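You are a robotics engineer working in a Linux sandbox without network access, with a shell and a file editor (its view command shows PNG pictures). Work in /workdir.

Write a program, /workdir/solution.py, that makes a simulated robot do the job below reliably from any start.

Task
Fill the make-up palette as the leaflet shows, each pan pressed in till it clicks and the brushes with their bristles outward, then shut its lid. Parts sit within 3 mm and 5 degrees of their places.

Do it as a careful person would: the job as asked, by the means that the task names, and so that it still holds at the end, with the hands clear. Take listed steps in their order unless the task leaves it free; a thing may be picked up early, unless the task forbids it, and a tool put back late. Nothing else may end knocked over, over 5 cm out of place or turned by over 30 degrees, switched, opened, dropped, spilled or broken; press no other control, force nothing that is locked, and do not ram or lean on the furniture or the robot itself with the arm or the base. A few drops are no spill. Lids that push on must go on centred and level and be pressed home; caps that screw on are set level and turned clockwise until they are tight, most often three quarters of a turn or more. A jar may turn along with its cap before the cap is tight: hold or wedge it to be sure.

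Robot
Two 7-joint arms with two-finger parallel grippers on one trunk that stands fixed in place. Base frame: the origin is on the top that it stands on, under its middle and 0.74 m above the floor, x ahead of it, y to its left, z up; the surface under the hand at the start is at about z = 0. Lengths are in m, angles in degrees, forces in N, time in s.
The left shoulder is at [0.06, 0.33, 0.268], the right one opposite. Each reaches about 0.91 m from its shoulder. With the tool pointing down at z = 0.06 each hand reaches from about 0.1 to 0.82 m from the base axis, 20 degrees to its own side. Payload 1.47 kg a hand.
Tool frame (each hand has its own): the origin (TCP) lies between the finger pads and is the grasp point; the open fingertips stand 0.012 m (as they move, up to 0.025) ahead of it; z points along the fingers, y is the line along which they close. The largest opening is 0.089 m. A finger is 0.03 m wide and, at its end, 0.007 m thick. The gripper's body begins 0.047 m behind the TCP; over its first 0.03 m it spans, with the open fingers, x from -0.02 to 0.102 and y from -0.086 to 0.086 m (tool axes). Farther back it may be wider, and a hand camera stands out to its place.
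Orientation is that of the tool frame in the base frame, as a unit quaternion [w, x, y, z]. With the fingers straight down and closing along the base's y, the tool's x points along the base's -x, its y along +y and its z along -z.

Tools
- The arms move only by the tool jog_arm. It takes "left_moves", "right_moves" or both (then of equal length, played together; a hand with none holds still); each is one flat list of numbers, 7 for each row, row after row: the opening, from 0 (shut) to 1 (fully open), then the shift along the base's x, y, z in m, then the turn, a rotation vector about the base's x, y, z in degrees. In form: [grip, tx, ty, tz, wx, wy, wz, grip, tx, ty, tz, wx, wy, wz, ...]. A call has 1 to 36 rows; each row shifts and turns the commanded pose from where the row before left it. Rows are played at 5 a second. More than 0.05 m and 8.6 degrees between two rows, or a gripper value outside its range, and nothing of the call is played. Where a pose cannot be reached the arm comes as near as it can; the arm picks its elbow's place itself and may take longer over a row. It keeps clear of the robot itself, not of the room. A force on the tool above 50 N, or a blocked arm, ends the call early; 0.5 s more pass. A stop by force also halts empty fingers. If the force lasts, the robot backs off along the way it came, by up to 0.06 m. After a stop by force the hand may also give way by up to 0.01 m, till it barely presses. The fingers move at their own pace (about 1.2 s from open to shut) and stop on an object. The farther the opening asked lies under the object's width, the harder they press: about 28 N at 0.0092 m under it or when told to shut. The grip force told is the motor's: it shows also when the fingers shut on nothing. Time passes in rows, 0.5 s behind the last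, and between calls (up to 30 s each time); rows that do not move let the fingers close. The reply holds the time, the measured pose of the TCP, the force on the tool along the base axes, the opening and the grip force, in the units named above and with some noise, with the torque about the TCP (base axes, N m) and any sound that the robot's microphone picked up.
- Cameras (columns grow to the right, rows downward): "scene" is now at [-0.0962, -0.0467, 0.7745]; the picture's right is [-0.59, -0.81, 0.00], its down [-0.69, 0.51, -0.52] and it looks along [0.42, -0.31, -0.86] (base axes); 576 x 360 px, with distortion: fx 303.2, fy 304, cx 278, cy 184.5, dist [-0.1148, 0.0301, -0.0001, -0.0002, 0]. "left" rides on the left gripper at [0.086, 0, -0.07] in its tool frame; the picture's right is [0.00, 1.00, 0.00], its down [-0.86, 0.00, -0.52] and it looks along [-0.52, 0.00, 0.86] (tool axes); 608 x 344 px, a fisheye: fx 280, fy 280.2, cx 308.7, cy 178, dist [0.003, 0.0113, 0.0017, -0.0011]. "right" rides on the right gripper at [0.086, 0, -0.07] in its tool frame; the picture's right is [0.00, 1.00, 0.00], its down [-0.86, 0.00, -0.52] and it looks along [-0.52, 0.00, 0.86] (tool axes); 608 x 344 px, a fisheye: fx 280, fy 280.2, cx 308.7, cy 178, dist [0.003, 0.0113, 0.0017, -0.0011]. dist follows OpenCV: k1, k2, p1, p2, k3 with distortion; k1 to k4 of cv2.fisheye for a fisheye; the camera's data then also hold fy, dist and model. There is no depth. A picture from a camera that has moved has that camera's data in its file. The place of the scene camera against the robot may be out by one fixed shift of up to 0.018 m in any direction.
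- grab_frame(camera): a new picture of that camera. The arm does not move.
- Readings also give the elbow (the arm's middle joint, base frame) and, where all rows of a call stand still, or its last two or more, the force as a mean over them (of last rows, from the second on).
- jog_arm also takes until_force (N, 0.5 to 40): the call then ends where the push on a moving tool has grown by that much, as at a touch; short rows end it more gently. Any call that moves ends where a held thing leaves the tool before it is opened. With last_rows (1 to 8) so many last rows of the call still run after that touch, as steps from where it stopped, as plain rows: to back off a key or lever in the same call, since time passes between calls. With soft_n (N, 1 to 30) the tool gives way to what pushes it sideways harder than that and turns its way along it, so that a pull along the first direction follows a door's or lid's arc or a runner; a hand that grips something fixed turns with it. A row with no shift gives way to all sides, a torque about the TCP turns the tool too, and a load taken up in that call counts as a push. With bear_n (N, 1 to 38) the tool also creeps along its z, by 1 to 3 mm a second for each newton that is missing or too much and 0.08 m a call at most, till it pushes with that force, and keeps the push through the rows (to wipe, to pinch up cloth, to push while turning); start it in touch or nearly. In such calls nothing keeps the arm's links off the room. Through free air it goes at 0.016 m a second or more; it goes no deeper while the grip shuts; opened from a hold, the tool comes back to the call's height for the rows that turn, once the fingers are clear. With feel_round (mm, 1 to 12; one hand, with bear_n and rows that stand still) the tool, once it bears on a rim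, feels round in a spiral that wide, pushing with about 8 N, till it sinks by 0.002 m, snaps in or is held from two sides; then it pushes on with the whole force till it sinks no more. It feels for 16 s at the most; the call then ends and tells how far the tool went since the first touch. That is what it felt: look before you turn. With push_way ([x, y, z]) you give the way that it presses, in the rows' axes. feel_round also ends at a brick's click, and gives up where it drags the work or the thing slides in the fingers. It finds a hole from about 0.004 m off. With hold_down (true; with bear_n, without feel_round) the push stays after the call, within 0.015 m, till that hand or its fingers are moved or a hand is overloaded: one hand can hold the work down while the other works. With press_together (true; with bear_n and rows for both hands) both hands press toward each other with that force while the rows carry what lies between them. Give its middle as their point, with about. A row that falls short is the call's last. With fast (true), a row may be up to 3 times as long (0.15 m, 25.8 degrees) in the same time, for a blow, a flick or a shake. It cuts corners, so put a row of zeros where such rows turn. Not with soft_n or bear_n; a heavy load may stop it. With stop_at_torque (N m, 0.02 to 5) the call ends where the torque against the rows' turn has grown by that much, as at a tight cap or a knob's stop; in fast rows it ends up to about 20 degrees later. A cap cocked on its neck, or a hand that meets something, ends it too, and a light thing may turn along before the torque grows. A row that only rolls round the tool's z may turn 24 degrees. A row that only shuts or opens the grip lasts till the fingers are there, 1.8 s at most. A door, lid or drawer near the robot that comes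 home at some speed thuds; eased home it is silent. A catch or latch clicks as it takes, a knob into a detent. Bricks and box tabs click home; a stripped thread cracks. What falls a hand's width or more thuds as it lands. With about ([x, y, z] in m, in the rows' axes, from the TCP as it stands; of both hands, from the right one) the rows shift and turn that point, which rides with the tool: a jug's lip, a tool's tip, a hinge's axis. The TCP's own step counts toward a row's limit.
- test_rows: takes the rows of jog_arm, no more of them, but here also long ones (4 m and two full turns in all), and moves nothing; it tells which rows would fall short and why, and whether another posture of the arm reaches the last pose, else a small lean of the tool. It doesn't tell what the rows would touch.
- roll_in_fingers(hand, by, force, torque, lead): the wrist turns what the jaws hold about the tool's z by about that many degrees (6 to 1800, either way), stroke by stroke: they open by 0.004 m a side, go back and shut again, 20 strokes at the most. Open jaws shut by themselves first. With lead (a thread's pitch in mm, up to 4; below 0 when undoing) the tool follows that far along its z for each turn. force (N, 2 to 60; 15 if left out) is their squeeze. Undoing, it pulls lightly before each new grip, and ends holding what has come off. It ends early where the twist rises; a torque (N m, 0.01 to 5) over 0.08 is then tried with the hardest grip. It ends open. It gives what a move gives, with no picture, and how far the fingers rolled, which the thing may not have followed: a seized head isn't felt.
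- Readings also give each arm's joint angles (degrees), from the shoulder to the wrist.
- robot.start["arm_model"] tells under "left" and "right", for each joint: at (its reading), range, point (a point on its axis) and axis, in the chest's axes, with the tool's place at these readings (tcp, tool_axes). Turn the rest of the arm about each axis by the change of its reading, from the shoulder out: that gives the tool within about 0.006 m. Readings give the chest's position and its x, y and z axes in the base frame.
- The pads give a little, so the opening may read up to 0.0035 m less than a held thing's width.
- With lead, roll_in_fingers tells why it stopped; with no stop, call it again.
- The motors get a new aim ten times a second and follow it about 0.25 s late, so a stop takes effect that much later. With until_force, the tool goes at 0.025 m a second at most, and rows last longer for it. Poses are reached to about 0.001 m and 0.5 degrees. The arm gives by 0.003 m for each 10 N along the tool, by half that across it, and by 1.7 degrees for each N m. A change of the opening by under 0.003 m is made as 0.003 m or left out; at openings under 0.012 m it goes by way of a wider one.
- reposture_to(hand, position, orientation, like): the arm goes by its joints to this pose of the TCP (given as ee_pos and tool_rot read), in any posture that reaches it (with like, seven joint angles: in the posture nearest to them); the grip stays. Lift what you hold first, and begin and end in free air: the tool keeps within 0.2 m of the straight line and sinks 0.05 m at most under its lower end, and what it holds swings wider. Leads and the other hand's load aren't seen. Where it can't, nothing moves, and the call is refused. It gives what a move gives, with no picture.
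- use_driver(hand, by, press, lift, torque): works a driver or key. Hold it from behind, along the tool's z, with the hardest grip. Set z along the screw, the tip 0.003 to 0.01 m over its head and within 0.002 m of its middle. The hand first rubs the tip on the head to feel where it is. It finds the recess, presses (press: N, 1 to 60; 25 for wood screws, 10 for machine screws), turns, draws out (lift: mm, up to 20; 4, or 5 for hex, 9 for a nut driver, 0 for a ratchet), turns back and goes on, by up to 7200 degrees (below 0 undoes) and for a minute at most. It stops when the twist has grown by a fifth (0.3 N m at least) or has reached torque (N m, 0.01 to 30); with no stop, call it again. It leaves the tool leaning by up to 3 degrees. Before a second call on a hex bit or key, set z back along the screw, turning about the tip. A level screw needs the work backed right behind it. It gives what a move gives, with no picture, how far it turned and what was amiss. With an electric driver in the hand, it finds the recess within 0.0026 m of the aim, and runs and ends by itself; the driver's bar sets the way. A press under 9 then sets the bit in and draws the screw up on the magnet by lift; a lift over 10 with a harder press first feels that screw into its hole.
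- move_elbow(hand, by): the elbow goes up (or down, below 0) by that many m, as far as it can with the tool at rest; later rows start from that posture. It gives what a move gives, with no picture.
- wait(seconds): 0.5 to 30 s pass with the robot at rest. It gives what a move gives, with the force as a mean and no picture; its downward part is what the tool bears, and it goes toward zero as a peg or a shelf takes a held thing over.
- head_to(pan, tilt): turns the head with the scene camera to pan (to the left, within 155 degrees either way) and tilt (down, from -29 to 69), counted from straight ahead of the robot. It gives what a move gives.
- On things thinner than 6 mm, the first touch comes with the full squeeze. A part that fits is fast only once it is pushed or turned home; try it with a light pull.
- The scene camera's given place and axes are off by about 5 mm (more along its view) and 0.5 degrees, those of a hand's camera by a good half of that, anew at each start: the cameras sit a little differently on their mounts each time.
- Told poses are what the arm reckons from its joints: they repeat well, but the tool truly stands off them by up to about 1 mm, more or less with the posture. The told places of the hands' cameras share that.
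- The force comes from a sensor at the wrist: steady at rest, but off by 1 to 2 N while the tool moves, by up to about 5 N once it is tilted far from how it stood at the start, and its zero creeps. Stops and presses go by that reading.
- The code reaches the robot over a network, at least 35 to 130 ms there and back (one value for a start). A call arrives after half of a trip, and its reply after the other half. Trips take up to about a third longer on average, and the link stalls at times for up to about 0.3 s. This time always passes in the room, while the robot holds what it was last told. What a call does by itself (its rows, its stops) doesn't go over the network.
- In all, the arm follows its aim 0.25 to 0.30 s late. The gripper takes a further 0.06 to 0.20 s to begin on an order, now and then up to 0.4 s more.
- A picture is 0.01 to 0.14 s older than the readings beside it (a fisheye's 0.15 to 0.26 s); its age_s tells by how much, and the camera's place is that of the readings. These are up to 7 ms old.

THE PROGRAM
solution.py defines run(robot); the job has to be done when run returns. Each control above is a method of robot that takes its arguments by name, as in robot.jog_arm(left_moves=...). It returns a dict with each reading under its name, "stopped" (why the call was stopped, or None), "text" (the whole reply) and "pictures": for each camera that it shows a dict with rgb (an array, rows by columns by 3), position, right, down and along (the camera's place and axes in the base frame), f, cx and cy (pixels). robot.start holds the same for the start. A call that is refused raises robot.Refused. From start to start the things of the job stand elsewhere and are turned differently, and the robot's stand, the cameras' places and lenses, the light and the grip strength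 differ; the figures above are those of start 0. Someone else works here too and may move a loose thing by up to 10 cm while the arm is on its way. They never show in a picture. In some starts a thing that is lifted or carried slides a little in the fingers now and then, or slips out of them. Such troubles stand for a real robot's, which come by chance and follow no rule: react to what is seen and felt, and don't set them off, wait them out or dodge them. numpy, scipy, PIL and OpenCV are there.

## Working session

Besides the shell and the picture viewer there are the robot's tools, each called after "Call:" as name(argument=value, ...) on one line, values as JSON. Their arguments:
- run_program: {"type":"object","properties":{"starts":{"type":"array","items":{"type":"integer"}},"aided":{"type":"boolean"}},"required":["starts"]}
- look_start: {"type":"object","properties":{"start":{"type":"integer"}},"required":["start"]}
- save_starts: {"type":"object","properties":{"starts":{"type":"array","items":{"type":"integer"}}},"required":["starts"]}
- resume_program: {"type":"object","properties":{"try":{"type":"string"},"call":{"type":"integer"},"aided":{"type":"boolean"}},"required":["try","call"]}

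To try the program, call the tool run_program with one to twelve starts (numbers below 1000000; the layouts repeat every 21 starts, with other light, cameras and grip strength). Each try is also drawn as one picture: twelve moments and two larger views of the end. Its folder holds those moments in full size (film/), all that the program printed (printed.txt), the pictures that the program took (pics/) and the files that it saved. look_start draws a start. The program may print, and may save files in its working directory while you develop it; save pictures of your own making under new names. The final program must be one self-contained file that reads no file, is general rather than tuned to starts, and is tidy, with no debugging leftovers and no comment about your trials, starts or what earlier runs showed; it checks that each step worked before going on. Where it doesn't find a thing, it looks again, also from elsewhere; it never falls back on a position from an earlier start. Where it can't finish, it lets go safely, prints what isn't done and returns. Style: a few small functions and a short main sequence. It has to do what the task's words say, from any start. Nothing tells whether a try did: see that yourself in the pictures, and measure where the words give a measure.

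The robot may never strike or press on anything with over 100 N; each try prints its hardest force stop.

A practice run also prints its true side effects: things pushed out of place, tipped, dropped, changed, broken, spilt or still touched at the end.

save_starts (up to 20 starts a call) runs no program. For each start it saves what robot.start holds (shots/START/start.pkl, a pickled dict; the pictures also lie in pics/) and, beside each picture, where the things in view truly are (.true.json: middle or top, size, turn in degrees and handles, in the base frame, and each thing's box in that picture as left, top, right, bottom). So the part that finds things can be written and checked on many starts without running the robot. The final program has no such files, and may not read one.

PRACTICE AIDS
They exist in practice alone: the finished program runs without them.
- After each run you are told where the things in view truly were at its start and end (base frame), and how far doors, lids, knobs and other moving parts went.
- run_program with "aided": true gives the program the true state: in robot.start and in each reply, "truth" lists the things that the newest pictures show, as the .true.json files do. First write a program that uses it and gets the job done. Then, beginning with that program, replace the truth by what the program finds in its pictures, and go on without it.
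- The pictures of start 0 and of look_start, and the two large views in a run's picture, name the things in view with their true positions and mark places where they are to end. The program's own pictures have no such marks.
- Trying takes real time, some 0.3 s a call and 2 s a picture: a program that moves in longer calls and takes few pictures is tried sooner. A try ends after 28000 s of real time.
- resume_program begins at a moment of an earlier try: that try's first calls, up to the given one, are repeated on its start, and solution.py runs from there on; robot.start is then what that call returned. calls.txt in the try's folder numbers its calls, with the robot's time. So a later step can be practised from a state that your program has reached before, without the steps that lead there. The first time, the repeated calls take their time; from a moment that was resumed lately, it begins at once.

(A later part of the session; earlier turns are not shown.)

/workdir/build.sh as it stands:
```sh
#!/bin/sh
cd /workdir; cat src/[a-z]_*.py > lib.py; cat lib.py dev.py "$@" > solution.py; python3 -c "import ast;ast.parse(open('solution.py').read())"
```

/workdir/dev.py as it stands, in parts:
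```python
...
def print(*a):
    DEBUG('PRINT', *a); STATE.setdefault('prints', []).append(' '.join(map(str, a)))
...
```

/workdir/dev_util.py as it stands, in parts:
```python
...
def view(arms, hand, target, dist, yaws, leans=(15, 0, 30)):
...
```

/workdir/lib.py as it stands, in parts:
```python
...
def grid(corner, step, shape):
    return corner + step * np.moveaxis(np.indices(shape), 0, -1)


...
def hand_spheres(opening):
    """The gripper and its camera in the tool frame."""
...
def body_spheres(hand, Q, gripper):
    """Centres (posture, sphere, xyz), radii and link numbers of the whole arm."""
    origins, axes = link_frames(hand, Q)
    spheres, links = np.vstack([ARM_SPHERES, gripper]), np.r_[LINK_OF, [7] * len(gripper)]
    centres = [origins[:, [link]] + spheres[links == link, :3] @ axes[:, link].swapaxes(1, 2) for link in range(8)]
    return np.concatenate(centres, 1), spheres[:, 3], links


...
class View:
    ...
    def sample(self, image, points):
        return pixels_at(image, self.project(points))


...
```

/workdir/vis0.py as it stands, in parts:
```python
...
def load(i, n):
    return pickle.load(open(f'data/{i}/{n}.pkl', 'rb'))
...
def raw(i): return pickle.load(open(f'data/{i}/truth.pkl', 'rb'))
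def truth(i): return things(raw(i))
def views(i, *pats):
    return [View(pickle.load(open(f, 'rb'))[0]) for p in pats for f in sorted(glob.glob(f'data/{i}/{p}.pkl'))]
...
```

```bash
cd /workdir && cat t34.py; python3 t34.py 'runs/027_start*/log.txt' | cut -c1-200 | awk 'NR<=70'; grep -h "PRINT" runs/027_start*/log.txt | sed 's/^ *[0-9.]* //' | sed -E 's/(champagne|gilt|copper|cocoa|plum|petal|frost|slate|moss|lagoon|navy|poppy|pink brush|white brush)/P/' | cut -c1-70 | sort | uniq -c | sort -rn | head -20
```

```text
from lib import *
import re,glob,sys,collections
rows=[]
for f in sorted(glob.glob(sys.argv[1])):
    cur={'left':None,'right':None}; stray=None; refused=False; dirty={'left':True,'right':True}
    for l in open(f):
        if 'REFUSED reposture' in l: refused=True
        m=re.search(r'strayed to (\[.*?\])',l)
        if m: stray=np.radians(eval(m[1]))
        m=re.search(r' jog (\w+) (\d+)',l)
        if m and m[2]!='0': dirty[m[1]]=True
        m=re.search(r'^ *([\d.]+) +hop (\w+) (\[.*?\]) .* dev (\d+) T ([\d.]+) (.*?) w ([\d.]+)',l)
        if m:
            h=m[2]; q=np.radians(eval(m[3])); a=stray if refused else (None if dirty[h] else cur[h])
            rows.append((f[5:16],float(m[1]),h,a,q,refused,int(m[4]),float(m[5]),float(m[7])))
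            cur[h]=stray if stray is not None else q; dirty[h]=False; stray=None; refused=False
def feats(h,Q,w):
    c,r,L=body_spheres(h,Q,hand_spheres(w)); o=HANDS[h=='left']; ic,ir,il=body_spheres(o,PARK[o],hand_spheres(.089)); out={}
    d=lambda A,ra,B,rb:(np.linalg.norm(A[:,:,None]-B[:,None],axis=-1)-ra[:,None]-rb).min()
    out['other']=d(c[:,L>=2],r[L>=2],ic,ir); out['mast']=d(c[:,L>=2],r[L>=2],MAST_SPHERES[None,:,:3],MAST_SPHERES[:,3])
    for i,js in ((0,(4,5,6,7)),(1,(4,5,6,7)),(2,(5,6,7)),(3,(5,6,7)),(4,(7,)),(5,(7,))):
        for j in js: out[f'{i}{j}']=d(c[:,L==i],r[L==i],c[:,L==j],r[L==j])
    return out
seen=set(); ok=collections.defaultdict(list); bad=[]
for f,t,h,a,q,ref,dev,T,w in rows:
    key=(f,tuple(q),ref)
    if key in seen: continue
    seen.add(key)
    if ref and a is None: a=q
    if ref: bad.append((f,t,h,a,q,feats(h,q[None],w),feats(h,a[None],w),feats(h,np.linspace(a,q,12),w)))
    elif dev<8:
        for k,v in feats(h,q[None] if a is None else np.linspace(a,q,5),w).items(): ok[k].append(v)
        ok['q4'].append(q[3])
lo={k:np.percentile(v,.3) for k,v in ok.items()}; print(len(ok['q4']),{k:round(v*1e3) for k,v in lo.items()})
for f,t,h,a,q,g,s,p in bad:
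    sh=lambda d:' '.join('%s:%d'%(k,v*1e3) for k,v in d.items() if v<lo[k]+.004)
    print(f[-1],int(t),h[0],np.degrees(a).round().astype(int).tolist(),np.degrees(q).round().astype(int).tolist(),'G',sh(g),'| P',sh(p))
print('strays',[(f[-1],t,dev,T) for f,t,h,a,q,ref,dev,T,w in rows if not ref and (dev>20 or T>4.5)])
print('ZZ')
big=[(int(np.degrees(abs(q-a)[6])),int(w*1e3),ref) for f,t,h,a,q,ref,dev,T,w in rows if a is not None and abs(q-a)[6]>3.2]
print('ok',sorted(set((d//10*10,w>45) for d,w,r in big if not r))); print('refused',sorted(set((d,w) for d,w,r in big if r)))
out=[]
for f,t,h,a,q,g,s,p in bad:
    if abs(q-a)[6]<4.2:
        k=min(p,key=p.get); out.append('%s:%d'%(k,p[k]*1e3))
print(' '.join(sorted(out)))
for k in ('17','27','07','other','mast','57','37'): print(k,np.histogram(np.array(ok[k])*1e3,[-20,0,5,10,15,20,25,30,40,50])[0])
1742 {'other': 8, 'mast': 22, '04': 183, '05': 132, '06': 100, '07': 47, '14': 106, '15': 57, '16': 64, '17': 6, '25': 53, '26': 79, '27': 4, '35': 60, '36': 133, '37': 93, '47': 43, '57': 29, 'q4': 1
/ 536 r [34, -35, 0, 24, 101, -41, -54] [43, -31, 1, 21, 45, 8, -45] G  | P 
/ 536 r [34, -35, 0, 24, 101, -41, -54] [42, -31, 1, 21, 45, 8, -45] G  | P 
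/ 536 r [34, -35, 0, 24, 101, -41, -54] [-4, -28, 2, 22, 62, 2, 5] G  | P 
/ 536 r [34, -35, 0, 24, 101, -41, -54] [57, -31, -19, 21, 50, -3, 26] G  | P 
/ 536 r [34, -35, 0, 24, 101, -41, -54] [23, -32, 29, 24, 57, 0, -74] G  | P 
/ 536 r [34, -35, 0, 24, 101, -41, -54] [80, -32, -28, 31, 33, 16, -40] G  | P 
/ 536 r [34, -35, 0, 24, 101, -41, -54] [2, -16, 36, 27, 63, -10, -16] G  | P 
/ 78 l [80, -67, -13, 50, -5, 129, -152] [78, -74, -14, 37, -7, 124, -153] G  | P 
/ 224 l [34, -72, -14, 37, -7, 122, -152] [32, -79, -17, 26, -10, 117, -153] G 17:2 | P mast:25 17:2
/ 229 l [-2, -80, -2, 33, -2, 113, -3] [-2, -89, -2, 21, -2, 110, -3] G 17:1 27:5 | P 17:1 27:5
/ 255 l [-34, 20, -3, 109, 2, 89, -107] [-81, 39, -4, 125, 2, 86, -84] G other:2 | P other:2
/ 361 l [12, -69, -10, 38, -14, 111, -118] [35, -80, -18, 26, -11, 117, -150] G mast:15 17:4 | P mast:15 17:4
/ 386 l [1, 17, -32, 101, 25, 96, -127] [-54, 55, -69, 128, 50, 97, -102] G other:8 | P other:8
/ 500 l [19, -38, -20, 56, 133, -62, 55] [44, -46, -24, 31, 170, -88, 30] G 17:0 36:128 37:49 57:23 | P 17:0 36:128 37:49 57:23
/ 507 l [116, -88, -9, 50, -12, 138, 106] [122, -112, -10, 28, -15, 139, 114] G 04:176 17:2 37:48 | P 04:176 17:2 37:48
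/ 649 l [20, -69, -10, 37, -5, 121, -164] [19, -76, -11, 25, -7, 115, -165] G 17:0 | P 17:0
/ 657 l [78, -62, -9, 77, -12, 138, 65] [82, -93, -13, 36, -16, 128, 72] G  | P 
/ 800 l [21, -44, -19, 42, 152, -81, 48] [40, -45, -22, 31, 171, -88, 27] G 17:0 36:128 37:47 57:23 | P 17:0 36:128 37:47 57:23
/ 808 l [98, 79, -170, 47, 13, 126, -72] [101, 98, -165, 23, 17, 121, -72] G 17:1 | P 17:1
/ 819 r [11, -12, 27, 101, 11, 63, 61] [35, -5, 50, 51, 14, 25, -15] G  | P 
/ 833 l [-38, 19, 5, 108, -3, 89, -79] [-87, 39, 7, 125, -4, 86, -81] G other:4 | P other:4
/ 1101 l [70, -59, -18, 38, 162, -76, -92] [66, -64, -19, 27, 163, -90, -123] G 17:4 36:120 37:91 57:19 | P 17:4 36:120 37:91 57:19
/ 1127 l [0, 20, -36, 102, 30, 98, -128] [-53, 62, -84, 129, 64, 103, -105] G other:2 | P other:2
/ 1184 r [-3, -20, 0, 141, 2, 91, 156] [-21, -43, 32, 154, 7, 79, 145] G  | P 
/ 1240 l [34, -5, -90, 54, -4, 118, -86] [61, 65, -172, 78, 12, 142, -106] G  | P 
/ 1240 l [34, -5, -90, 54, -4, 118, -86] [48, 45, -129, 46, 6, 125, -97] G  | P 
/ 1240 l [34, -5, -90, 54, -4, 118, -86] [-12, -27, -54, 42, -3, 112, -121] G  | P 
/ 1265 l [117, -66, 9, 115, 131, 121, -87] [106, -93, 15, 126, 156, 139, -93] G other:6 | P other:6
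/ 57 l [28, -34, -43, 55, -32, 70, 40] [22, -80, -22, 38, -9, 123, -120] G  | P 
/ 61 l [24, -76, -14, 47, -16, 121, 57] [26, -85, -17, 35, -19, 119, 60] G  | P 
/ 68 l [154, -56, -10, 47, -1, 131, -165] [154, -60, -11, 35, -2, 124, -165] G 17:5 | P 17:5
/ 207 r [-1, -22, 8, 48, -12, 72, 101] [-31, -71, -6, 25, -2, 111, -168] G 07:46 17:2 | P 07:46 17:2
/ 207 r [-1, -22, 8, 48, -12, 72, 101] [-1, -90, -12, 22, -13, 112, 39] G 17:8 | P 17:8
/ 467 l [42, 63, -165, 64, 18, 149, 75] [20, -16, -94, 44, -4, 145, 4] G 37:78 | P 37:72 47:44
/ 475 l [4, -40, -34, 87, -15, 142, -22] [26, -106, -30, 31, -21, 128, -72] G mast:21 04:167 17:7 | P mast:21 04:167 17:7
/ 593 r [19, -41, 0, 37, 137, -61, -103] [1, -53, -14, 30, 169, -82, -141] G 17:7 36:132 57:31 | P 17:7 36:132 57:31
/ 727 r [92, 84, -148, 38, 22, 105, -32] [80, 94, -165, 23, 17, 117, -48] G 17:4 | P 17:4
/ 876 l [26, 54, -160, 82, 7, 143, 133] [38, 85, -152, 29, 20, 122, 138] G 17:8 | P 17:8
/ 999 r [-13, -55, -6, 39, -11, 104, -88] [6, -92, -13, 22, -15, 114, 45] G 07:50 17:6 | P 07:50 17:6
/ 1020 l [-17, -32, -25, 51, 98, -40, 81] [11, -59, -37, 34, 163, -90, 81] G 17:7 36:135 37:80 57:19 | P 17:7 36:135 37:80 57:19
/ 1227 r [28, -26, 2, 42, 9, 80, -150] [48, -26, 4, 42, -7, 80, 147] G  | P 
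/ 1397 r [27, -24, 2, 43, 9, 80, -150] [48, -24, 4, 43, -7, 80, 147] G  | P 
/ 1663 r [-9, -54, -1, 81, -1, 99, -79] [-17, -87, -1, 21, -1, 108, -18] G  | P 
/ 1792 r [106, 24, -42, 60, -2, 84, 155] [34, -21, -3, 45, 8, 79, -147] G  | P 
/ 2124 r [32, -21, -2, 45, 7, 79, -149] [43, -23, 7, 44, -7, 79, 144] G  | P 
/ 2189 r [-32, -27, 35, 48, 0, 70, 90] [2, -91, -13, 22, -14, 113, 42] G 17:7 | P 17:7
/ 2245 l [58, -20, 1, 75, 0, 95, -55] [97, -56, -52, 36, -24, 117, -153] G  | P 
/ 2518 r [7, -46, 0, 30, 170, -70, -169] [5, -54, -15, 30, 168, -83, -138] G 17:6 36:131 57:30 | P 17:6 36:131 57:30
/ 2631 r [-7, 4, 1, 46, 24, 113, 33] [41, 34, -56, 43, 49, 156, -26] G 57:27 | P 57:27
/ 3016 r [7, -60, 33, 38, 130, -80, -101] [-6, -51, -12, 30, 171, -81, -147] G 07:49 17:7 36:133 | P 07:49 17:7 36:133
/ 558 r [-29, -46, -4, 28, 10, 83, -128] [51, -34, 2, 12, -19, 70, 149] G  | P 
/ 593 r [29, -29, -29, 26, 68, -12, 62] [103, -54, -55, 16, 132, -64, -6] G 06:99 07:38 16:50 36:133 | P 06:99 07:38 16:50 36:133
/ 733 r [78, 33, -98, 27, 10, 74, 140] [1, -47, -41, 46, 11, 108, -116] G  | P 07:38
/ 797 r [15, -16, -30, 60, 69, 13, 120] [64, -50, -56, 18, 134, -61, 133] G 07:47 16:57 | P 07:47 16:57
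/ 824 r [-28, 17, -9, 63, -16, 71, 152] [-35, -28, -15, 16, 13, 68, -148] G  | P 
/ 847 r [-30, 5, -7, 47, -18, 67, 154] [9, -52, -64, 17, -23, 71, -115] G  | P 
/ 870 r [-28, 6, -8, 47, -18, 68, 154] [-82, -31, 33, 18, 32, 76, -167] G  | P 
/ 909 r [-18, -6, -33, 24, -10, 12, 141] [8, 30, -76, 33, -67, -45, 154] G  | P 
/ 51 l [40, -24, -67, 80, -27, 95, -62] [22, -30, -90, 86, -30, 87, -156] G mast:20 | P mast:20
/ 409 r [-9, -12, -15, 45, 36, 5, 44] [42, -36, -40, 33, 80, -33, 21] G  | P 
/ 564 r [11, -35, -33, 29, 57, -19, 21] [68, -70, -66, 20, 119, -79, -27] G  | P 
/ 61 l [28, -84, -13, 39, -33, 136, 128] [28, -84, -13, 39, -33, 136, 128] G  | P 
/ 1236 r [50, 0, -77, 38, 22, 64, -90] [80, 28, -117, 28, 35, 47, -96] G  | P 
/ 1236 r [50, 0, -77, 38, 22, 64, -90] [84, 36, -127, 33, 33, 61, -96] G  | P 
/ 1236 r [50, 0, -77, 38, 22, 64, -90] [84, 41, -138, 48, 26, 81, 145] G  | P 
/ 513 l [60, -20, 0, 75, 0, 95, 2] [5, -89, -4, 21, -4, 110, 3] G 07:46 17:5 | P 07:46 17:5
/ 624 l [26, -75, -5, 36, -27, 115, 46] [31, -92, -11, 22, -12, 114, 27] G 07:46 17:1 | P 07:46 17:1
/ 650 r [-6, -21, 19, 50, -8, 73, 105] [-6, -20, 7, 122, 2, 89, 99] G  | P 
/ 730 l [56, -20, 3, 75, 1, 95, 155] [-9, -89, 0, 21, 0, 110, -9] G 07:45 17:0 27:5 | P 07:45 17:0 27:5
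     57 PRINT the right arm found no way
     53 PRINT the left arm found no way
     42 PRINT P is nowhere to be seen
      7 PRINT there is no way to take P
      7 PRINT stopped (left hand): the force on the tool passed its limit at 5
      7 PRINT P slipped out
      6 PRINT P does not go into its well
      5 PRINT the fingers did not get hold of P
      4 PRINT P does not click in
      2 PRINT Not done: [] 0
      1 PRINT the fingers lost the lid
      1 PRINT stopped (right hand): the arm was blocked (forearm on something 
      1 PRINT stopped (left hand): the held thing left the tool; the commanded
      1 PRINT P lies otherwise than was planned for
      1 PRINT P is not where it was
      1 PRINT Not done: ['P'] 2.443460952792061
      1 PRINT Not done: ['P', 'slate', 'pink brush'] 2.443460952792061
      1 PRINT Not done: ['P', 'gilt'] 2.443460952792061
```

```bash
cd /workdir && cat > t37.py <<'E'
import pickle,glob,sys,numpy as np,re
for d in sorted(glob.glob(sys.argv[1])):
    last={}
    for f in sorted(glob.glob(d+'/p*.pkl')):
        pic,rd,T,w=pickle.load(open(f,'rb'))
        for t in T or []:
            if 'size' not in t: continue
            n=t['name']; c=np.array(t['centre'])
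            if n in last:
                dd=np.linalg.norm(c[:2]-last[n][0][:2])
                if dd>.012 and c[2]<.0075 and last[n][0][2]<.0075: print(d[5:],n[:22],'moved %.0f'%(dd*1e3),'t %.0f-%.0f'%(last[n][1],rd['clock']),last[n][2],'->',f.split('/')[-1][:-4], 'yaw',last[n][3],t.get('yaw'))
            last[n]=(c,rd['clock'],f.split('/')[-1][:-4],t.get('yaw'))
E
python3 t37.py 'runs/027_start*' | cut -c1-170 | head -50
```

```text
027_start0 copper eye shadow pan moved 86 t 270-284 p028_sight_right -> p029_aim_right yaw -166.0 -170.0
027_start0 frost eye shadow pan moved 430 t 524-566 p044_sight_right -> p045_sight_right yaw -108.0 120.0
027_start0 make-up palette moved 16 t 796-821 p060_check_palette_left -> p061_sight_left yaw -84.0 -84.0
027_start3 gilt eye shadow pan moved 78 t 1116-1134 p130_sight_right -> p131_aim_left yaw -1.0 -16.0
027_start3 petal blush pan moved 571 t 1494-1517 p157_sight_left -> p158_sight_left yaw 165.0 104.0
027_start4 make-up palette moved 14 t 317-352 p028_check_palette_left -> p029_turn_lid_right yaw -85.0 -85.0
027_start4 petal blush pan moved 313 t 394-413 p033_sight_right -> p034_sight_right yaw 112.0 52.0
027_start4 pink eye brush moved 116 t 423-440 p035_sight_right -> p036_sight_right yaw -109.0 -30.0
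027_start4 moss eye shadow pan moved 173 t 726-746 p053_sight_right -> p054_sight_right yaw -179.0 -149.0
027_start4 lagoon eye shadow pan moved 183 t 784-812 p057_sight_right -> p058_sight_right yaw -148.0 -180.0
027_start4 lagoon eye shadow pan moved 74 t 817-837 p059_sight_right -> p060_sight_right yaw -180.0 -180.0
027_start4 lagoon eye shadow pan moved 72 t 863-897 p063_sight_right -> p064_sight_right yaw 180.0 179.0
027_start5 champagne eye shadow p moved 105 t 127-149 p017_sight_right -> p018_sight_right yaw -128.0 -165.0
027_start5 plum eye shadow pan moved 395 t 321-342 p027_sight_right -> p028_sight_right yaw 85.0 45.0
027_start5 frost eye shadow pan moved 392 t 401-424 p033_sight_right -> p034_sight_right yaw 170.0 -180.0
027_start5 lagoon eye shadow pan moved 384 t 555-578 p041_sight_right -> p042_sight_right yaw -109.0 30.0
027_start5 pink eye brush moved 79 t 714-741 p052_sight_right -> p053_aim_right yaw 24.0 23.0
027_start6 white eye brush moved 284 t 212-231 p025_sight_right -> p026_sight_right yaw -114.0 -120.0
027_start6 make-up palette moved 14 t 478-518 p047_check_palette_left -> p048_aim_left yaw -93.0 -94.0
027_start6 make-up palette moved 13 t 1388-1420 p154_check_palette_left -> p155_sight_right yaw -94.0 -94.0
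027_start7 frost eye shadow pan moved 80 t 424-447 p038_sight_left -> p039_aim_right yaw -161.0 -155.0
```

```bash
cd /workdir && cat lg.sh sm.py | head -60; ./lg.sh 027_start3 1425 1452 260; echo; ./lg.sh 027_start7 440 470 300
```

```text
#!/bin/sh
# lg.sh run from to : condensed log between clock times
awk -v a=$2 -v b=$3 '$1+0>=a && $1+0<=b' runs/$1/log.txt | sed -e 's/np.float64(\([^)]*\))/\1/g' -e 's/stopped in row [0-9]* ([a-z]* hand): the force on the tool changed by as much as was asked; the commanded pose now lies on the row.s line, as far along as the tool got/FSTOP/' -e "s/'until_force'/uf/" -e 's/  */ /g' | cut -c1-${4:-200}
import re,sys
# sm.py run [from to] : summary of a log; with -q only the steps with a mishap
args=[a for a in sys.argv[1:] if a!='-q']; quiet='-q' in sys.argv
a,b=(float(args[1]),float(args[2])) if len(args)>1 else (0,1e9); lines=['']
for l in open(f'runs/{args[0]}/log.txt'):
    m=re.match(r' *([\d.]+) +(\w+) (.*)',l)
    if not m or not a<=float(m[1])<=b: continue
    k,r=m[2],re.sub(r"np.float64\((.*?)\)",r"\1",m[3]); r=re.sub(r"[(),']","",r); r=re.sub(r' +',' ',r); s=None
    e=re.search(r'err \[ ?(\S+) (\S+) (\S+?) ?\] (\S+)',r)
    if k=='plan': lines.append('%d '%float(m[1])+r.replace('right ','R').replace('left ','L').replace(' True',''))
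    elif k=='sight' and e and max(abs(float(e[1])),abs(float(e[2])))>2: s='s(%s %s)'%(e[1],e[2])
    elif k=='palette' and e and (max(abs(float(e[1])),abs(float(e[2])))>2.5 or float(r.split()[-1])<.45): s='P(%s %s %s %s)'%(e[1],e[2],e[4],r.split()[-1])
    elif k=='touch': s='t'+r.split()[-1]
    elif k=='press': s='p'+'/'.join(r.split()[-2:])
    elif k=='PRINT': s='!'+r.replace('the ','').replace(' arm found no way',' noway')[:50]
    elif k=='REFUSED': s='X'
    elif k in('needs','lid','shut','note'): s=k+' '+re.sub(r'(\d\.\d\d)\d+',r'\1',r)[:48]
    if s and not (s=='X' and lines[-1].endswith('X')): lines[-1]+=' '+s
for l in lines:
    if not quiet or re.search(r'!|X|s\(|P\(|t\S+ t|note|p[2-9]',l): print(l[:330])
1426.0 jog right 5 None {uf: 6} p [0.2693, 0.1168, 0.0304] off [-0.3 -0.3 -0.1] F [0.3, -0.6, 1.0] w 0.038 
1427.4 jog right 0 0 {} p [0.2693, 0.1167, 0.0305] off F [0.3, -0.7, 1.2] w 0.0301 
1428.7 jog right 4 None {} p [0.2691, 0.1174, 0.1056] off [-0.5 0.3 0.1] F [0.1, -0.4, 0.4] w 0.0301 
1431.2 hop right [23, -27, 7, 17, 5, 44, -61] [ 0.308 -0.193 0.113] dev 0 T 2.5 True w 0.0301 
1432.4 look 156 check_palette right
1432.4 palette [ 2.725e-01 -1.443e-01 -1.000e-04] 266.21 err [ 1.5 0.7 -0.1] 0.2 share 0.52
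1434.6 jog right 4 None {} p [0.3092, -0.192, 0.0535] off [-0.3 -1. -0. ] F [0.5, -0.5, 0.8] w 0.0301 
1436.9 jog right 1 None {'step': 0.002, uf: 4} p [0.3096, -0.1912, 0.0411] off [ 0.1 -0.2 9.3] F [0.2, -0.6, 0.6] w 0.0301 {'stopped': "FSTOP", 'stopped in row 9 (right hand)': "the force on the tool changed by as much as was asked; the commanded pose now lies
1436.9 touch plum 0 2.9
1438.1 jog right 0 0.0381 {} p [0.3096, -0.1913, 0.0411] off F [0.5, -0.6, 0.8] w 0.038 
1438.9 jog right 1 None {} p [0.3088, -0.1915, 0.0597] off [-0.8 -0.2 0.6] F [0.2, -0.5, 0.9] w 0.038 
1440.3 jog right 0 0 {} p [0.3089, -0.1915, 0.0596] off F [0.2, -0.5, 0.6] w 0.0 
1441.1 jog right 1 None {} p [0.3091, -0.1907, 0.0523] off [-0.4 0.2 -0.3] F [0.3, -0.4, 0.8] w 0.0 
1443.7 jog right 1 None {'step': 0.002, uf: 24} p [0.3102, -0.1906, 0.0449] off [ 0.7 0.3 15.8] F [0.3, -0.1, 1.6] w 0.0 {'stopped': "FSTOP", 'heard': 'snap', 'stopped in row 10 (right hand)': "the force on the tool changed by as much as was asked; the command
1443.7 press plum 1.0 1
1445.0 jog right 4 None {} p [0.3083, -0.1909, 0.1134] off [-1.2 0.1 -0.1] F [0.1, -0.3, 0.6] w 0.0 
1445.0 plan petal None True
1450.2 hop right [12, -23, 3, 79, 2, 67, -60] [ 0.497 -0.202 0.546] dev 1 T 5.2 True w 0.0 

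 440.0 hop left [60, -20, 0, 75, 0, 95, 2] [0.24 0.641 0.422] dev 0 T 1.1 True w 0.0381 
 441.6 hop right [-1, -24, 11, 121, 9, 94, -32] [ 0.344 -0.2 0.781] dev 0 T 1.6 True w 0.0 
 443.9 hop right [0, -33, 18, 79, 6, 88, 38] [ 0.377 -0.173 0.536] dev 0 T 2.3 True w 0.0 
 446.1 hop right [1, -43, 25, 37, 2, 82, 108] [ 0.301 -0.237 0.27 ] dev 0 T 2.2 True w 0.0 
 447.2 look 39 aim right
 447.2 plan frost [('right', 90, 0, 0.9), ('right', 180, 0, 0.5)] True
 449.5 hop right [-17, -19, 38, 25, 18, 42, 70] [ 0.37 -0.224 0.105] dev 0 T 2.3 True w 0.0 
 450.9 jog right 0 0.038 {} p [0.3692, -0.2242, 0.1057] off F [0.1, 0.0, 0.6] w 0.0381 
 452.1 look 40 sight right
 452.1 sight frost [ 0.3695 -0.2245 0. ] err [ 0.5 -0.5 0. ] 0.5
 456.2 jog right 5 None {uf: 6} p [0.3703, -0.2242, 0.0302] off [ 0.8 0.3 -0.3] F [-0.3, 0.5, 0.3] w 0.0381 
 457.7 jog right 0 0 {} p [0.37, -0.2244, 0.03] off F [-0.1, 0.3, 0.7] w 0.03 
 459.1 jog right 4 None {} p [0.3687, -0.2247, 0.1064] off [-0.8 -0.2 0.9] F [-0.2, -0.2, 0.4] w 0.03 
 460.9 hop right [24, -11, 18, 32, 8, 42, 111] [ 0.327 -0.083 0.119] dev 1 T 1.8 True w 0.03 
 462.5 hop right [64, -4, -1, 38, 0, 42, 150] [0.236 0.025 0.113] dev 4 T 1.6 True w 0.03 
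 463.7 look 41 check_palette right
 463.7 palette [ 2.841e-01 -7.000e-02 -1.000e-04] 273.73 err [ 0.1 6. -0.1] -0.3 share 0.28
```

```bash
cd /workdir && grep -n -B4 -m1 "passed its limit" runs/027_start3/log.txt | cut -c1-260; echo; grep -n -B5 -m1 "was blocked" runs/027_start7/log.txt | cut -c1-300; ls runs/027_start3 | grep -v pkl; ls runs/027_start7 | grep -v pkl
```

```text
987-1453.6   jog left 0 0.05 {} p [0.2399, 0.6401, 0.4209] off  F [-0.5, 0.2, 0.3] w 0.05 
988-1455.3   hop left [59, -8, 0, 109, 0, 117, -152] [0.24  0.64  0.541] dev 0 T 1.7 True w 0.05 
989-1457.4   hop left [23, 9, -10, 109, -1, 84, -91] [0.608 0.458 0.468] dev 0 T 2.1 True w 0.05 
990-1459.0   strayed to [2, 19, -15, 110, -3, 66, -57] 
991:1459.0   hop left [-14, 26, -20, 109, -3, 51, -31] [ 0.677 -0.038  0.39 ] dev 26 T 1.6 stopped (left hand): the force on the tool passed its limit at 50 N (the readings are from after the stop); the commanded pose is now the measured one w 0.05 {'stopped':

245- 376.3   hop left [-8, -13, -3, 78, -8, 74, 8] [0.516 0.208 0.432] dev 0 T 3.5 True w 0.0 
246- 379.3   hop left [-82, 17, 1, 63, 0, 46, -21] [ 0.139 -0.175  0.104] dev 1 T 3.0 True w 0.0 
247- 380.9   jog left 0 0.05 {} p [0.1393, -0.1751, 0.1044] off  F [-0.4, 0.1, 0.0] w 0.05 
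248- 382.1 look 34 sight left
249- 382.1 sight petal [ 0.1388 -0.1768  0.    ] err [ 0.8 -1.8  0. ] -0.0
250: 383.2   jog left 5 None {'until_force': 6} p [0.1393, -0.1751, 0.1044] off [ 0.5  1.7 74.9] F [-0.2, 0.0, 0.1] w 0.05 {'stopped': 'stopped in row 2 (left hand): the arm was blocked (arm near the other arm); the commanded pose is now the measured one', 'stopped in row 2 (left hand)': 'the arm wa
calls.txt
film
film.png
log.txt
pics
printed.txt
solution.py
calls.txt
film
film.png
log.txt
pics
printed.txt
solution.py
```

```bash
cd /workdir && grep -n -B3 "forearm on" runs/027_start7/log.txt | cut -c1-330 | head -8; grep "passed its limit" runs/027_start3/log.txt | grep hop | cut -c1-100; python3 - <<'E'
import pickle,glob,numpy as np
f=sorted(glob.glob('runs/027_start3/p00*'))[4]
for t in pickle.load(open(f,'rb'))[2]:
    if 'pan' not in t['name'] and 'brush' not in t['name']: print({k:v for k,v in t.items() if k!='box'})
h,w=pickle.load(open('runs/027_start3/heights.pkl','rb'))
import cv2
cv2.imwrite('pics/h.png',cv2.resize(np.uint8(np.clip(h/.45,0,1)*255)[::-1,::-1],None,fx=4,fy=4,interpolation=0))
E
```

```text
307- 470.5   hop right [35, -11, 5, 55, 10, 78, -147] [ 0.316 -0.069  0.24 ] dev 2 T 6.8 True w 0.03 
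308- 471.8 look 42 aim right
309- 474.8   strayed to [40, -26, 0, 38, 16, 59, -76] 
310: 474.8   hop right [53, -10, 5, 55, -8, 78, 147] [ 0.28  -0.037  0.24 ] dev 223 T 3.0 stopped (right hand): the arm was blocked (forearm on something outside); the commanded pose is now the measured one w 0.03 {'stopped': 'stopped (right hand): the arm was blocked (forearm on something outside); the commanded pose is now the
311: 474.8 PRINT stopped (right hand): the arm was blocked (forearm on something outside); the commanded pose is now the measured one
1459.0   hop left [-14, 26, -20, 109, -3, 51, -31] [ 0.677 -0.038  0.39 ] dev 26 T 1.6 stopped (left
1463.2   hop left [-51, 43, -30, 110, -5, 19, 30] [ 0.315 -0.445  0.322] dev 85 T 4.2 stopped (left 
1467.4   hop left [-51, 43, -30, 110, -5, 19, 30] [ 0.315 -0.445  0.322] dev 83 T 4.2 stopped (left 
1471.7   hop left [-51, 43, -30, 110, -5, 19, 30] [ 0.315 -0.445  0.322] dev 81 T 4.3 stopped (left 
1475.9   hop left [-51, 43, -30, 110, -5, 19, 30] [ 0.315 -0.445  0.322] dev 80 T 4.2 stopped (left 
1480.3   hop left [-51, 43, -30, 110, -5, 19, 30] [ 0.315 -0.445  0.322] dev 76 T 4.4 stopped (left 
1484.4   hop left [-51, 43, -30, 110, -5, 19, 30] [ 0.315 -0.445  0.322] dev 74 T 4.1 stopped (left 
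{'name': 'make-up palette', 'centre': [0.254, -0.156, 0.007], 'size': [0.244, 0.136, 0.013], 'yaw': -93.0, 'tilt': 0, 'foot_top_z': [0.0, 0.013]}
{'name': 'violet tester lipstick', 'centre': [0.221, 0.806, 0.043], 'size': [0.021, 0.021, 0.075], 'yaw': -90.0, 'tilt': 0, 'foot_top_z': [0.005, 0.08]}
```

View /workdir/runs/027_start3/film.png

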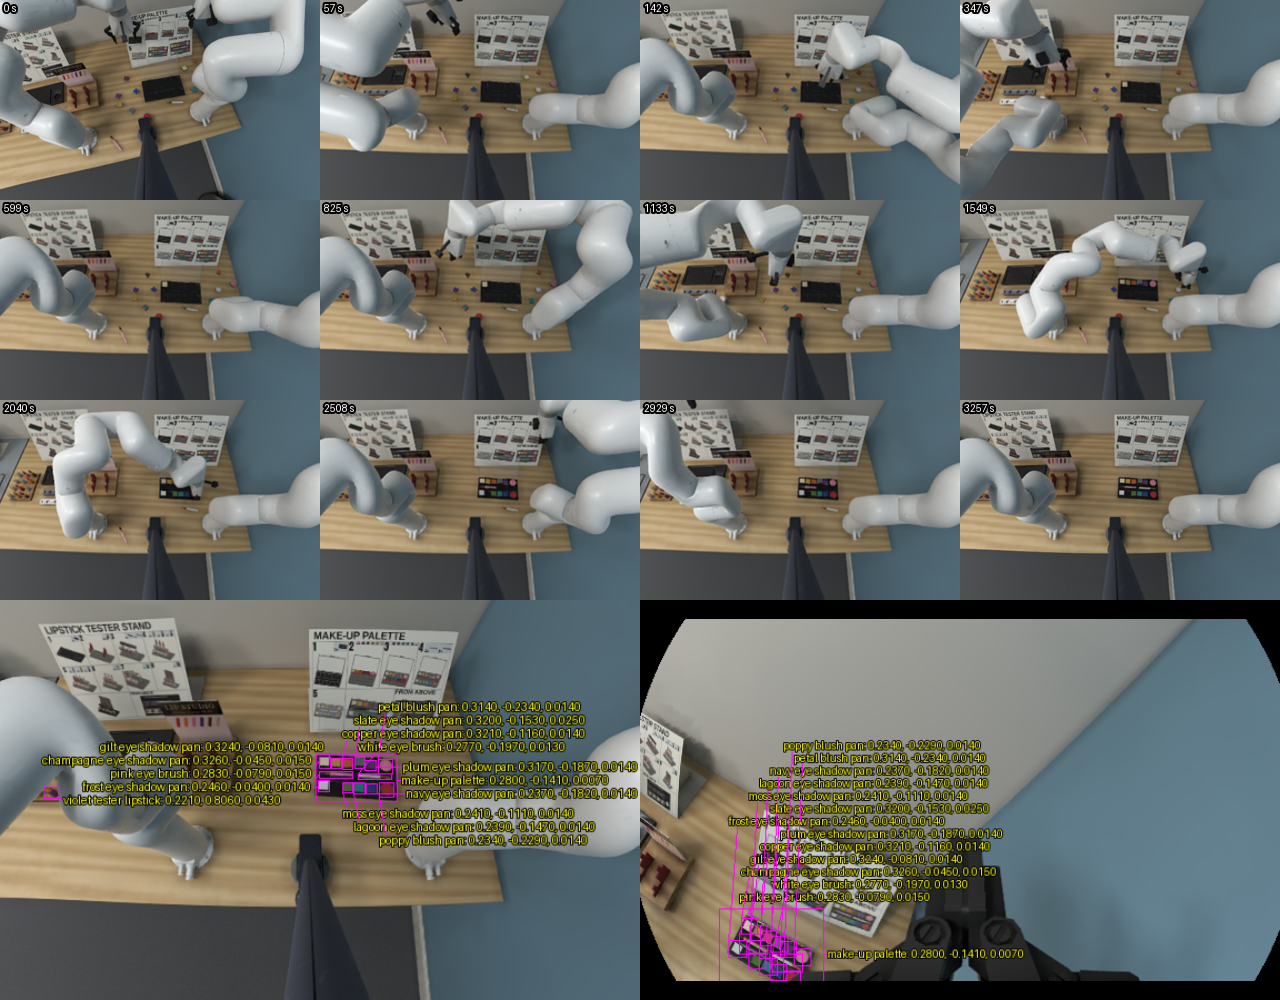

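```bash
cd /workdir && ./build.sh && cat vis0.py feas.py | head -70; python3 - <<'E'
from lib import *
for q in ([2,19,-15,110,-3,66,-57],):
    c,r,L=body_spheres('left',np.radians(q)[None],hand_spheres(.05)); i=(c[0,:,0]+r).argmax(); print(c[0,i],r[i],L[i])
c,r,L=body_spheres('right',np.radians([40, -26, 0, 38, 16, 59, -76])[None],hand_spheres(.03)); print('forearm',c[0][L==5].round(2)[[0,-1]],c[0][L==4].round(2)[[0,-1]], 'min y',(c[0,:,1]-r).min())
E
grep -A1 "strayed" runs/027_start3/log.txt | grep -B1 "passed its" | grep strayed; grep "survey wall" runs/027_start7/log.txt | cut -c1-80
```

```text
from lib import *
import pickle, glob, os
def load(i, n):
    return pickle.load(open(f'data/{i}/{n}.pkl', 'rb'))
def things(T):
    out = {}
    for t in (T.values() if isinstance(T, dict) else T):
        n = t['name']
        if 'size' not in t: continue
        yaw = np.radians(t.get('yaw', 0)); foot = np.array([*t['centre'][:2], t['foot_top_z'][0]]); k = n.split()[0]
        if n == 'make-up palette': out['palette'] = Thing('palette', 'palette', foot, yaw)
        elif n.endswith('eye brush'): out[k + ' brush'] = Thing(k + ' brush', 'brush', foot, yaw)
        elif k in LEAFLET and n.endswith(' pan'): out[k] = Thing(k, LEAFLET[k][0], foot, yaw)
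    return out
def raw(i): return pickle.load(open(f'data/{i}/truth.pkl', 'rb'))
def truth(i): return things(raw(i))
def views(i, *pats):
    return [View(pickle.load(open(f, 'rb'))[0]) for p in pats for f in sorted(glob.glob(f'data/{i}/{p}.pkl'))]
def mont(ims, cols, out='pics/m.png'):
    ims = list(ims)
    while len(ims) % cols: ims.append(np.zeros_like(ims[0]))
    cv2.imwrite(out, np.vstack([np.hstack(ims[k:k + cols]) for k in range(0, len(ims), cols)]))
def calibrated(i):
    """All views of a layout with mounts: name -> (view, truth of that picture)."""
    f = f'data/{i}/mounts.pkl'
    if not os.path.exists(f):
        M = {}
        for h in HANDS:
            V = views(i, f'cal_{h}?', f'{h}?'); fit_palette(V, truth(i)['palette'], (12, 8, 4, 2), True); M[h] = V[0].mount
        pickle.dump(M, open(f, 'wb'))
    M = pickle.load(open(f, 'rb')); out = {}
    for f in sorted(glob.glob(f'data/{i}/*.pkl')):
        n = os.path.basename(f)[:-4]
        if n in ('truth', 'H', 'mounts'): continue
        p, r, t = pickle.load(open(f, 'rb'))
        out[n] = View(p, M['left'] if 'left' in n else M['right'] if 'right' in n else np.zeros(6)), things(t)
    return out
def tool(r,h):
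    w,*xyz=r[h+'_tool_rot']; return np.array(r[h+'_ee_pos']),Rotation.from_quat([*xyz,w]).as_matrix()
def shot(f,mount=None):
    """view with screens, readings, raw truth, world dict, hand"""
    p,r,t,*w=pickle.load(open(f,'rb')); w=w[0] if w else {}; h='left' if 'left' in os.path.basename(f) else 'right'; P,R=tool(r,h)
    g=hand_spheres(r[h+'_width']); S=list(np.c_[P+g[:,:3]@R.T,g[:,3]])
    if r[h+'_gripper_force']>5:
        for x in things(t).values():
            if x.shape!='palette' and np.linalg.norm(x.foot-P)<.06: S+=x.spheres()
    return View(p,w.get('mount',np.zeros(6)) if mount is None else mount,S),r,t,w,h
def seated(t):
    T=things(t); out=[]
    for x in t:
        k=x['name'].split()[0]; k=k+' brush' if x['name'].endswith('eye brush') else k
        if k in T and k in LEAFLET and abs(x['foot_top_z'][0]-.008)<1e-4 and x['tilt']==0:
            out.append(min(LEAFLET,key=lambda n:np.linalg.norm(place_of(n,T['palette']).foot-T[k].foot)))
    return out
from vis0 import *
import sys, time
def world_of(i):
    w = World(); T = truth(i); w.palette = T.pop('palette'); w.parts = T
    f = f'data/{i}/H.pkl'
    if not os.path.exists(f): pickle.dump((find_wall(views(i,'right?')), find_heights(views(i,'scene?','left?','right?','cal*'))), open(f,'wb'))
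    w.wall, H = pickle.load(open(f,'rb')); w.set_heights(H); w.posture = dict(PARK)
    return w
if __name__ == '__main__':
  for i in map(int, sys.argv[1:]):
    w = world_of(i); t = time.time(); out = []
    for name in LEAFLET:
        part = w.parts[name]; goal = place_of(name, w.palette); best = None; anyp = anyq = None
        for lean in LEANS:
            for h in HANDS:
                P = grips(w, part, h, lean, TURNS[part.shape]); Q = grips(w, goal, h, lean, (0, np.pi), ['palette'])
[0.73230246 0.28030158 0.51255148] 0.024 7
forearm [[ 0.14 -0.27  0.55]
 [ 0.29 -0.21  0.46]] [[ 0.02 -0.41  0.55]
 [ 0.13 -0.27  0.56]] min y -0.4860232764689528
1459.0   strayed to [2, 19, -15, 110, -3, 66, -57] 
1463.2   strayed to [1, 18, -15, 106, -3, 62, -56] 
1467.4   strayed to [1, 16, -16, 103, -3, 58, -54] 
1471.7   strayed to [1, 16, -16, 101, -3, 54, -52] 
1475.9   strayed to [0, 16, -17, 101, -4, 53, -50] 
1480.3   strayed to [-2, 16, -18, 99, -3, 49, -47] 
1484.4   strayed to [-2, 16, -20, 99, -3, 47, -44] 
 127.6 survey wall -0.484 palette err [ 1.1 -0.5  0. ] 0.5 parts 14 {'petal': 'e
```

```bash
cd /workdir && cat > t38.py <<'E'
from vis0 import *
def far(view):
    table=grid(np.array([-.08,-.8,0]),.004,(300,400,1))[:,:,0]
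    wood=ndimage.binary_opening(view.sample(view.wood,table),np.ones((5,5)))
    if not wood.any(): return 0
    w=wood[::-1].T
    return np.percentile(table[::-1,0,0][w[w.any(1)].argmax(1)],90)
for i in range(20):
    T=truth(i); leaf=[t for t in (raw(i).values() if isinstance(raw(i),dict) else raw(i)) if 'leaflet' in t['name']]
    print(i,'pre',[round(far(v),2) for v in views(i,'pre?')],'scene',[round(far(v),2) for v in views(i,'scene?')],'hand',sorted(round(far(v),3) for v in views(i,'left?','right?','cal*'))[::-1][:6],'maxpart %.2f'%max(t.foot[0] for t in T.values()))
E
python3 t38.py | sed 's/np.float64(\([^)]*\))/\1/g'
```

```text
0 pre [0.76, 0.76, 0.76] scene [0.76, 0.76, 0.76] hand [0.84, 0.744, 0.743, 0.74, 0.74, 0.732] maxpart 0.41
1 pre [0.76, 0.77, 0.75] scene [0.76, 0.77, 0.77] hand [0.744, 0.736, 0.732, 0.721, 0.72, 0.696] maxpart 0.44
2 pre [0.75, 0.76, 0.75] scene [0.75, 0.76, 0.76] hand [0.752, 0.752, 0.748, 0.748, 0.748, 0.744] maxpart 0.51
3 pre [0.76, 0.76, 0.75] scene [0.75, 0.76, 0.76] hand [0.792, 0.752, 0.752, 0.752, 0.752, 0.744] maxpart 0.40
4 pre [0.76, 0.75, 0.77] scene [0.77, 0.77, 0.76] hand [0.76, 0.751, 0.748, 0.744, 0.744, 0.74] maxpart 0.50
5 pre [0.74, 0.74, 0.74] scene [0.75, 0.75, 0.74] hand [0.748, 0.74, 0.732, 0.728, 0.72, 0.711] maxpart 0.48
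6 pre [0.76, 0.76, 0.75] scene [0.75, 0.75, 0.76] hand [0.91, 0.752, 0.748, 0.748, 0.748, 0.748] maxpart 0.42
7 pre [0.77, 0.77, 0.76] scene [0.77, 0.78, 0.77] hand [0.792, 0.786, 0.772, 0.756, 0.752, 0.748] maxpart 0.49
8 pre [0.74, 0.73, 0.74] scene [0.74, 0.74, 0.73] hand [0.736, 0.7, 0.697, 0.696, 0.674, 0.674] maxpart 0.46
9 pre [0.76, 0.75, 0.76] scene [0.76, 0.76, 0.75] hand [0.764, 0.76, 0.752, 0.752, 0.748, 0.672] maxpart 0.49
10 pre [0.72, 0.71, 0.71] scene [0.71, 0.72, 0.71] hand [0.716, 0.708, 0.7, 0.696, 0.696, 0.692] maxpart 0.43
11 pre [0.76, 0.76, 0.74] scene [0.74, 0.76, 0.76] hand [0.756, 0.752, 0.752, 0.744, 0.696, 0.688] maxpart 0.42
12 pre [0.78, 0.76, 0.78] scene [0.78, 0.78, 0.76] hand [0.812, 0.752, 0.748, 0.744, 0.744, 0.74] maxpart 0.45
13 pre [0.76, 0.77, 0.75] scene [0.76, 0.76, 0.77] hand [0.844, 0.784, 0.76, 0.756, 0.752, 0.748] maxpart 0.48
14 pre [0.76, 0.72, 0.75] scene [0.76, 0.76, 0.76] hand [0.796, 0.778, 0.752, 0.744, 0.74, 0.74] maxpart 0.42
15 pre [0.77, 0.76, 0.78] scene [0.78, 0.78, 0.77] hand [0.752, 0.752, 0.748, 0.744, 0.744, 0.736] maxpart 0.50
16 pre [0.75, 0.76, 0.74] scene [0.74, 0.75, 0.76] hand [0.752, 0.752, 0.748, 0.748, 0.748, 0.744] maxpart 0.50
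17 pre [0.74, 0.75, 0.75] scene [0.74, 0.75, 0.75] hand [0.756, 0.756, 0.752, 0.748, 0.748, 0.74] maxpart 0.41
18 pre [0.75, 0.76, 0.75] scene [0.75, 0.76, 0.76] hand [0.85, 0.82, 0.814, 0.756, 0.752, 0.752] maxpart 0.41
19 pre [0.76, 0.76, 0.75] scene [0.75, 0.76, 0.76] hand [0.748, 0.744, 0.74, 0.74, 0.74, 0.74] maxpart 0.49
```

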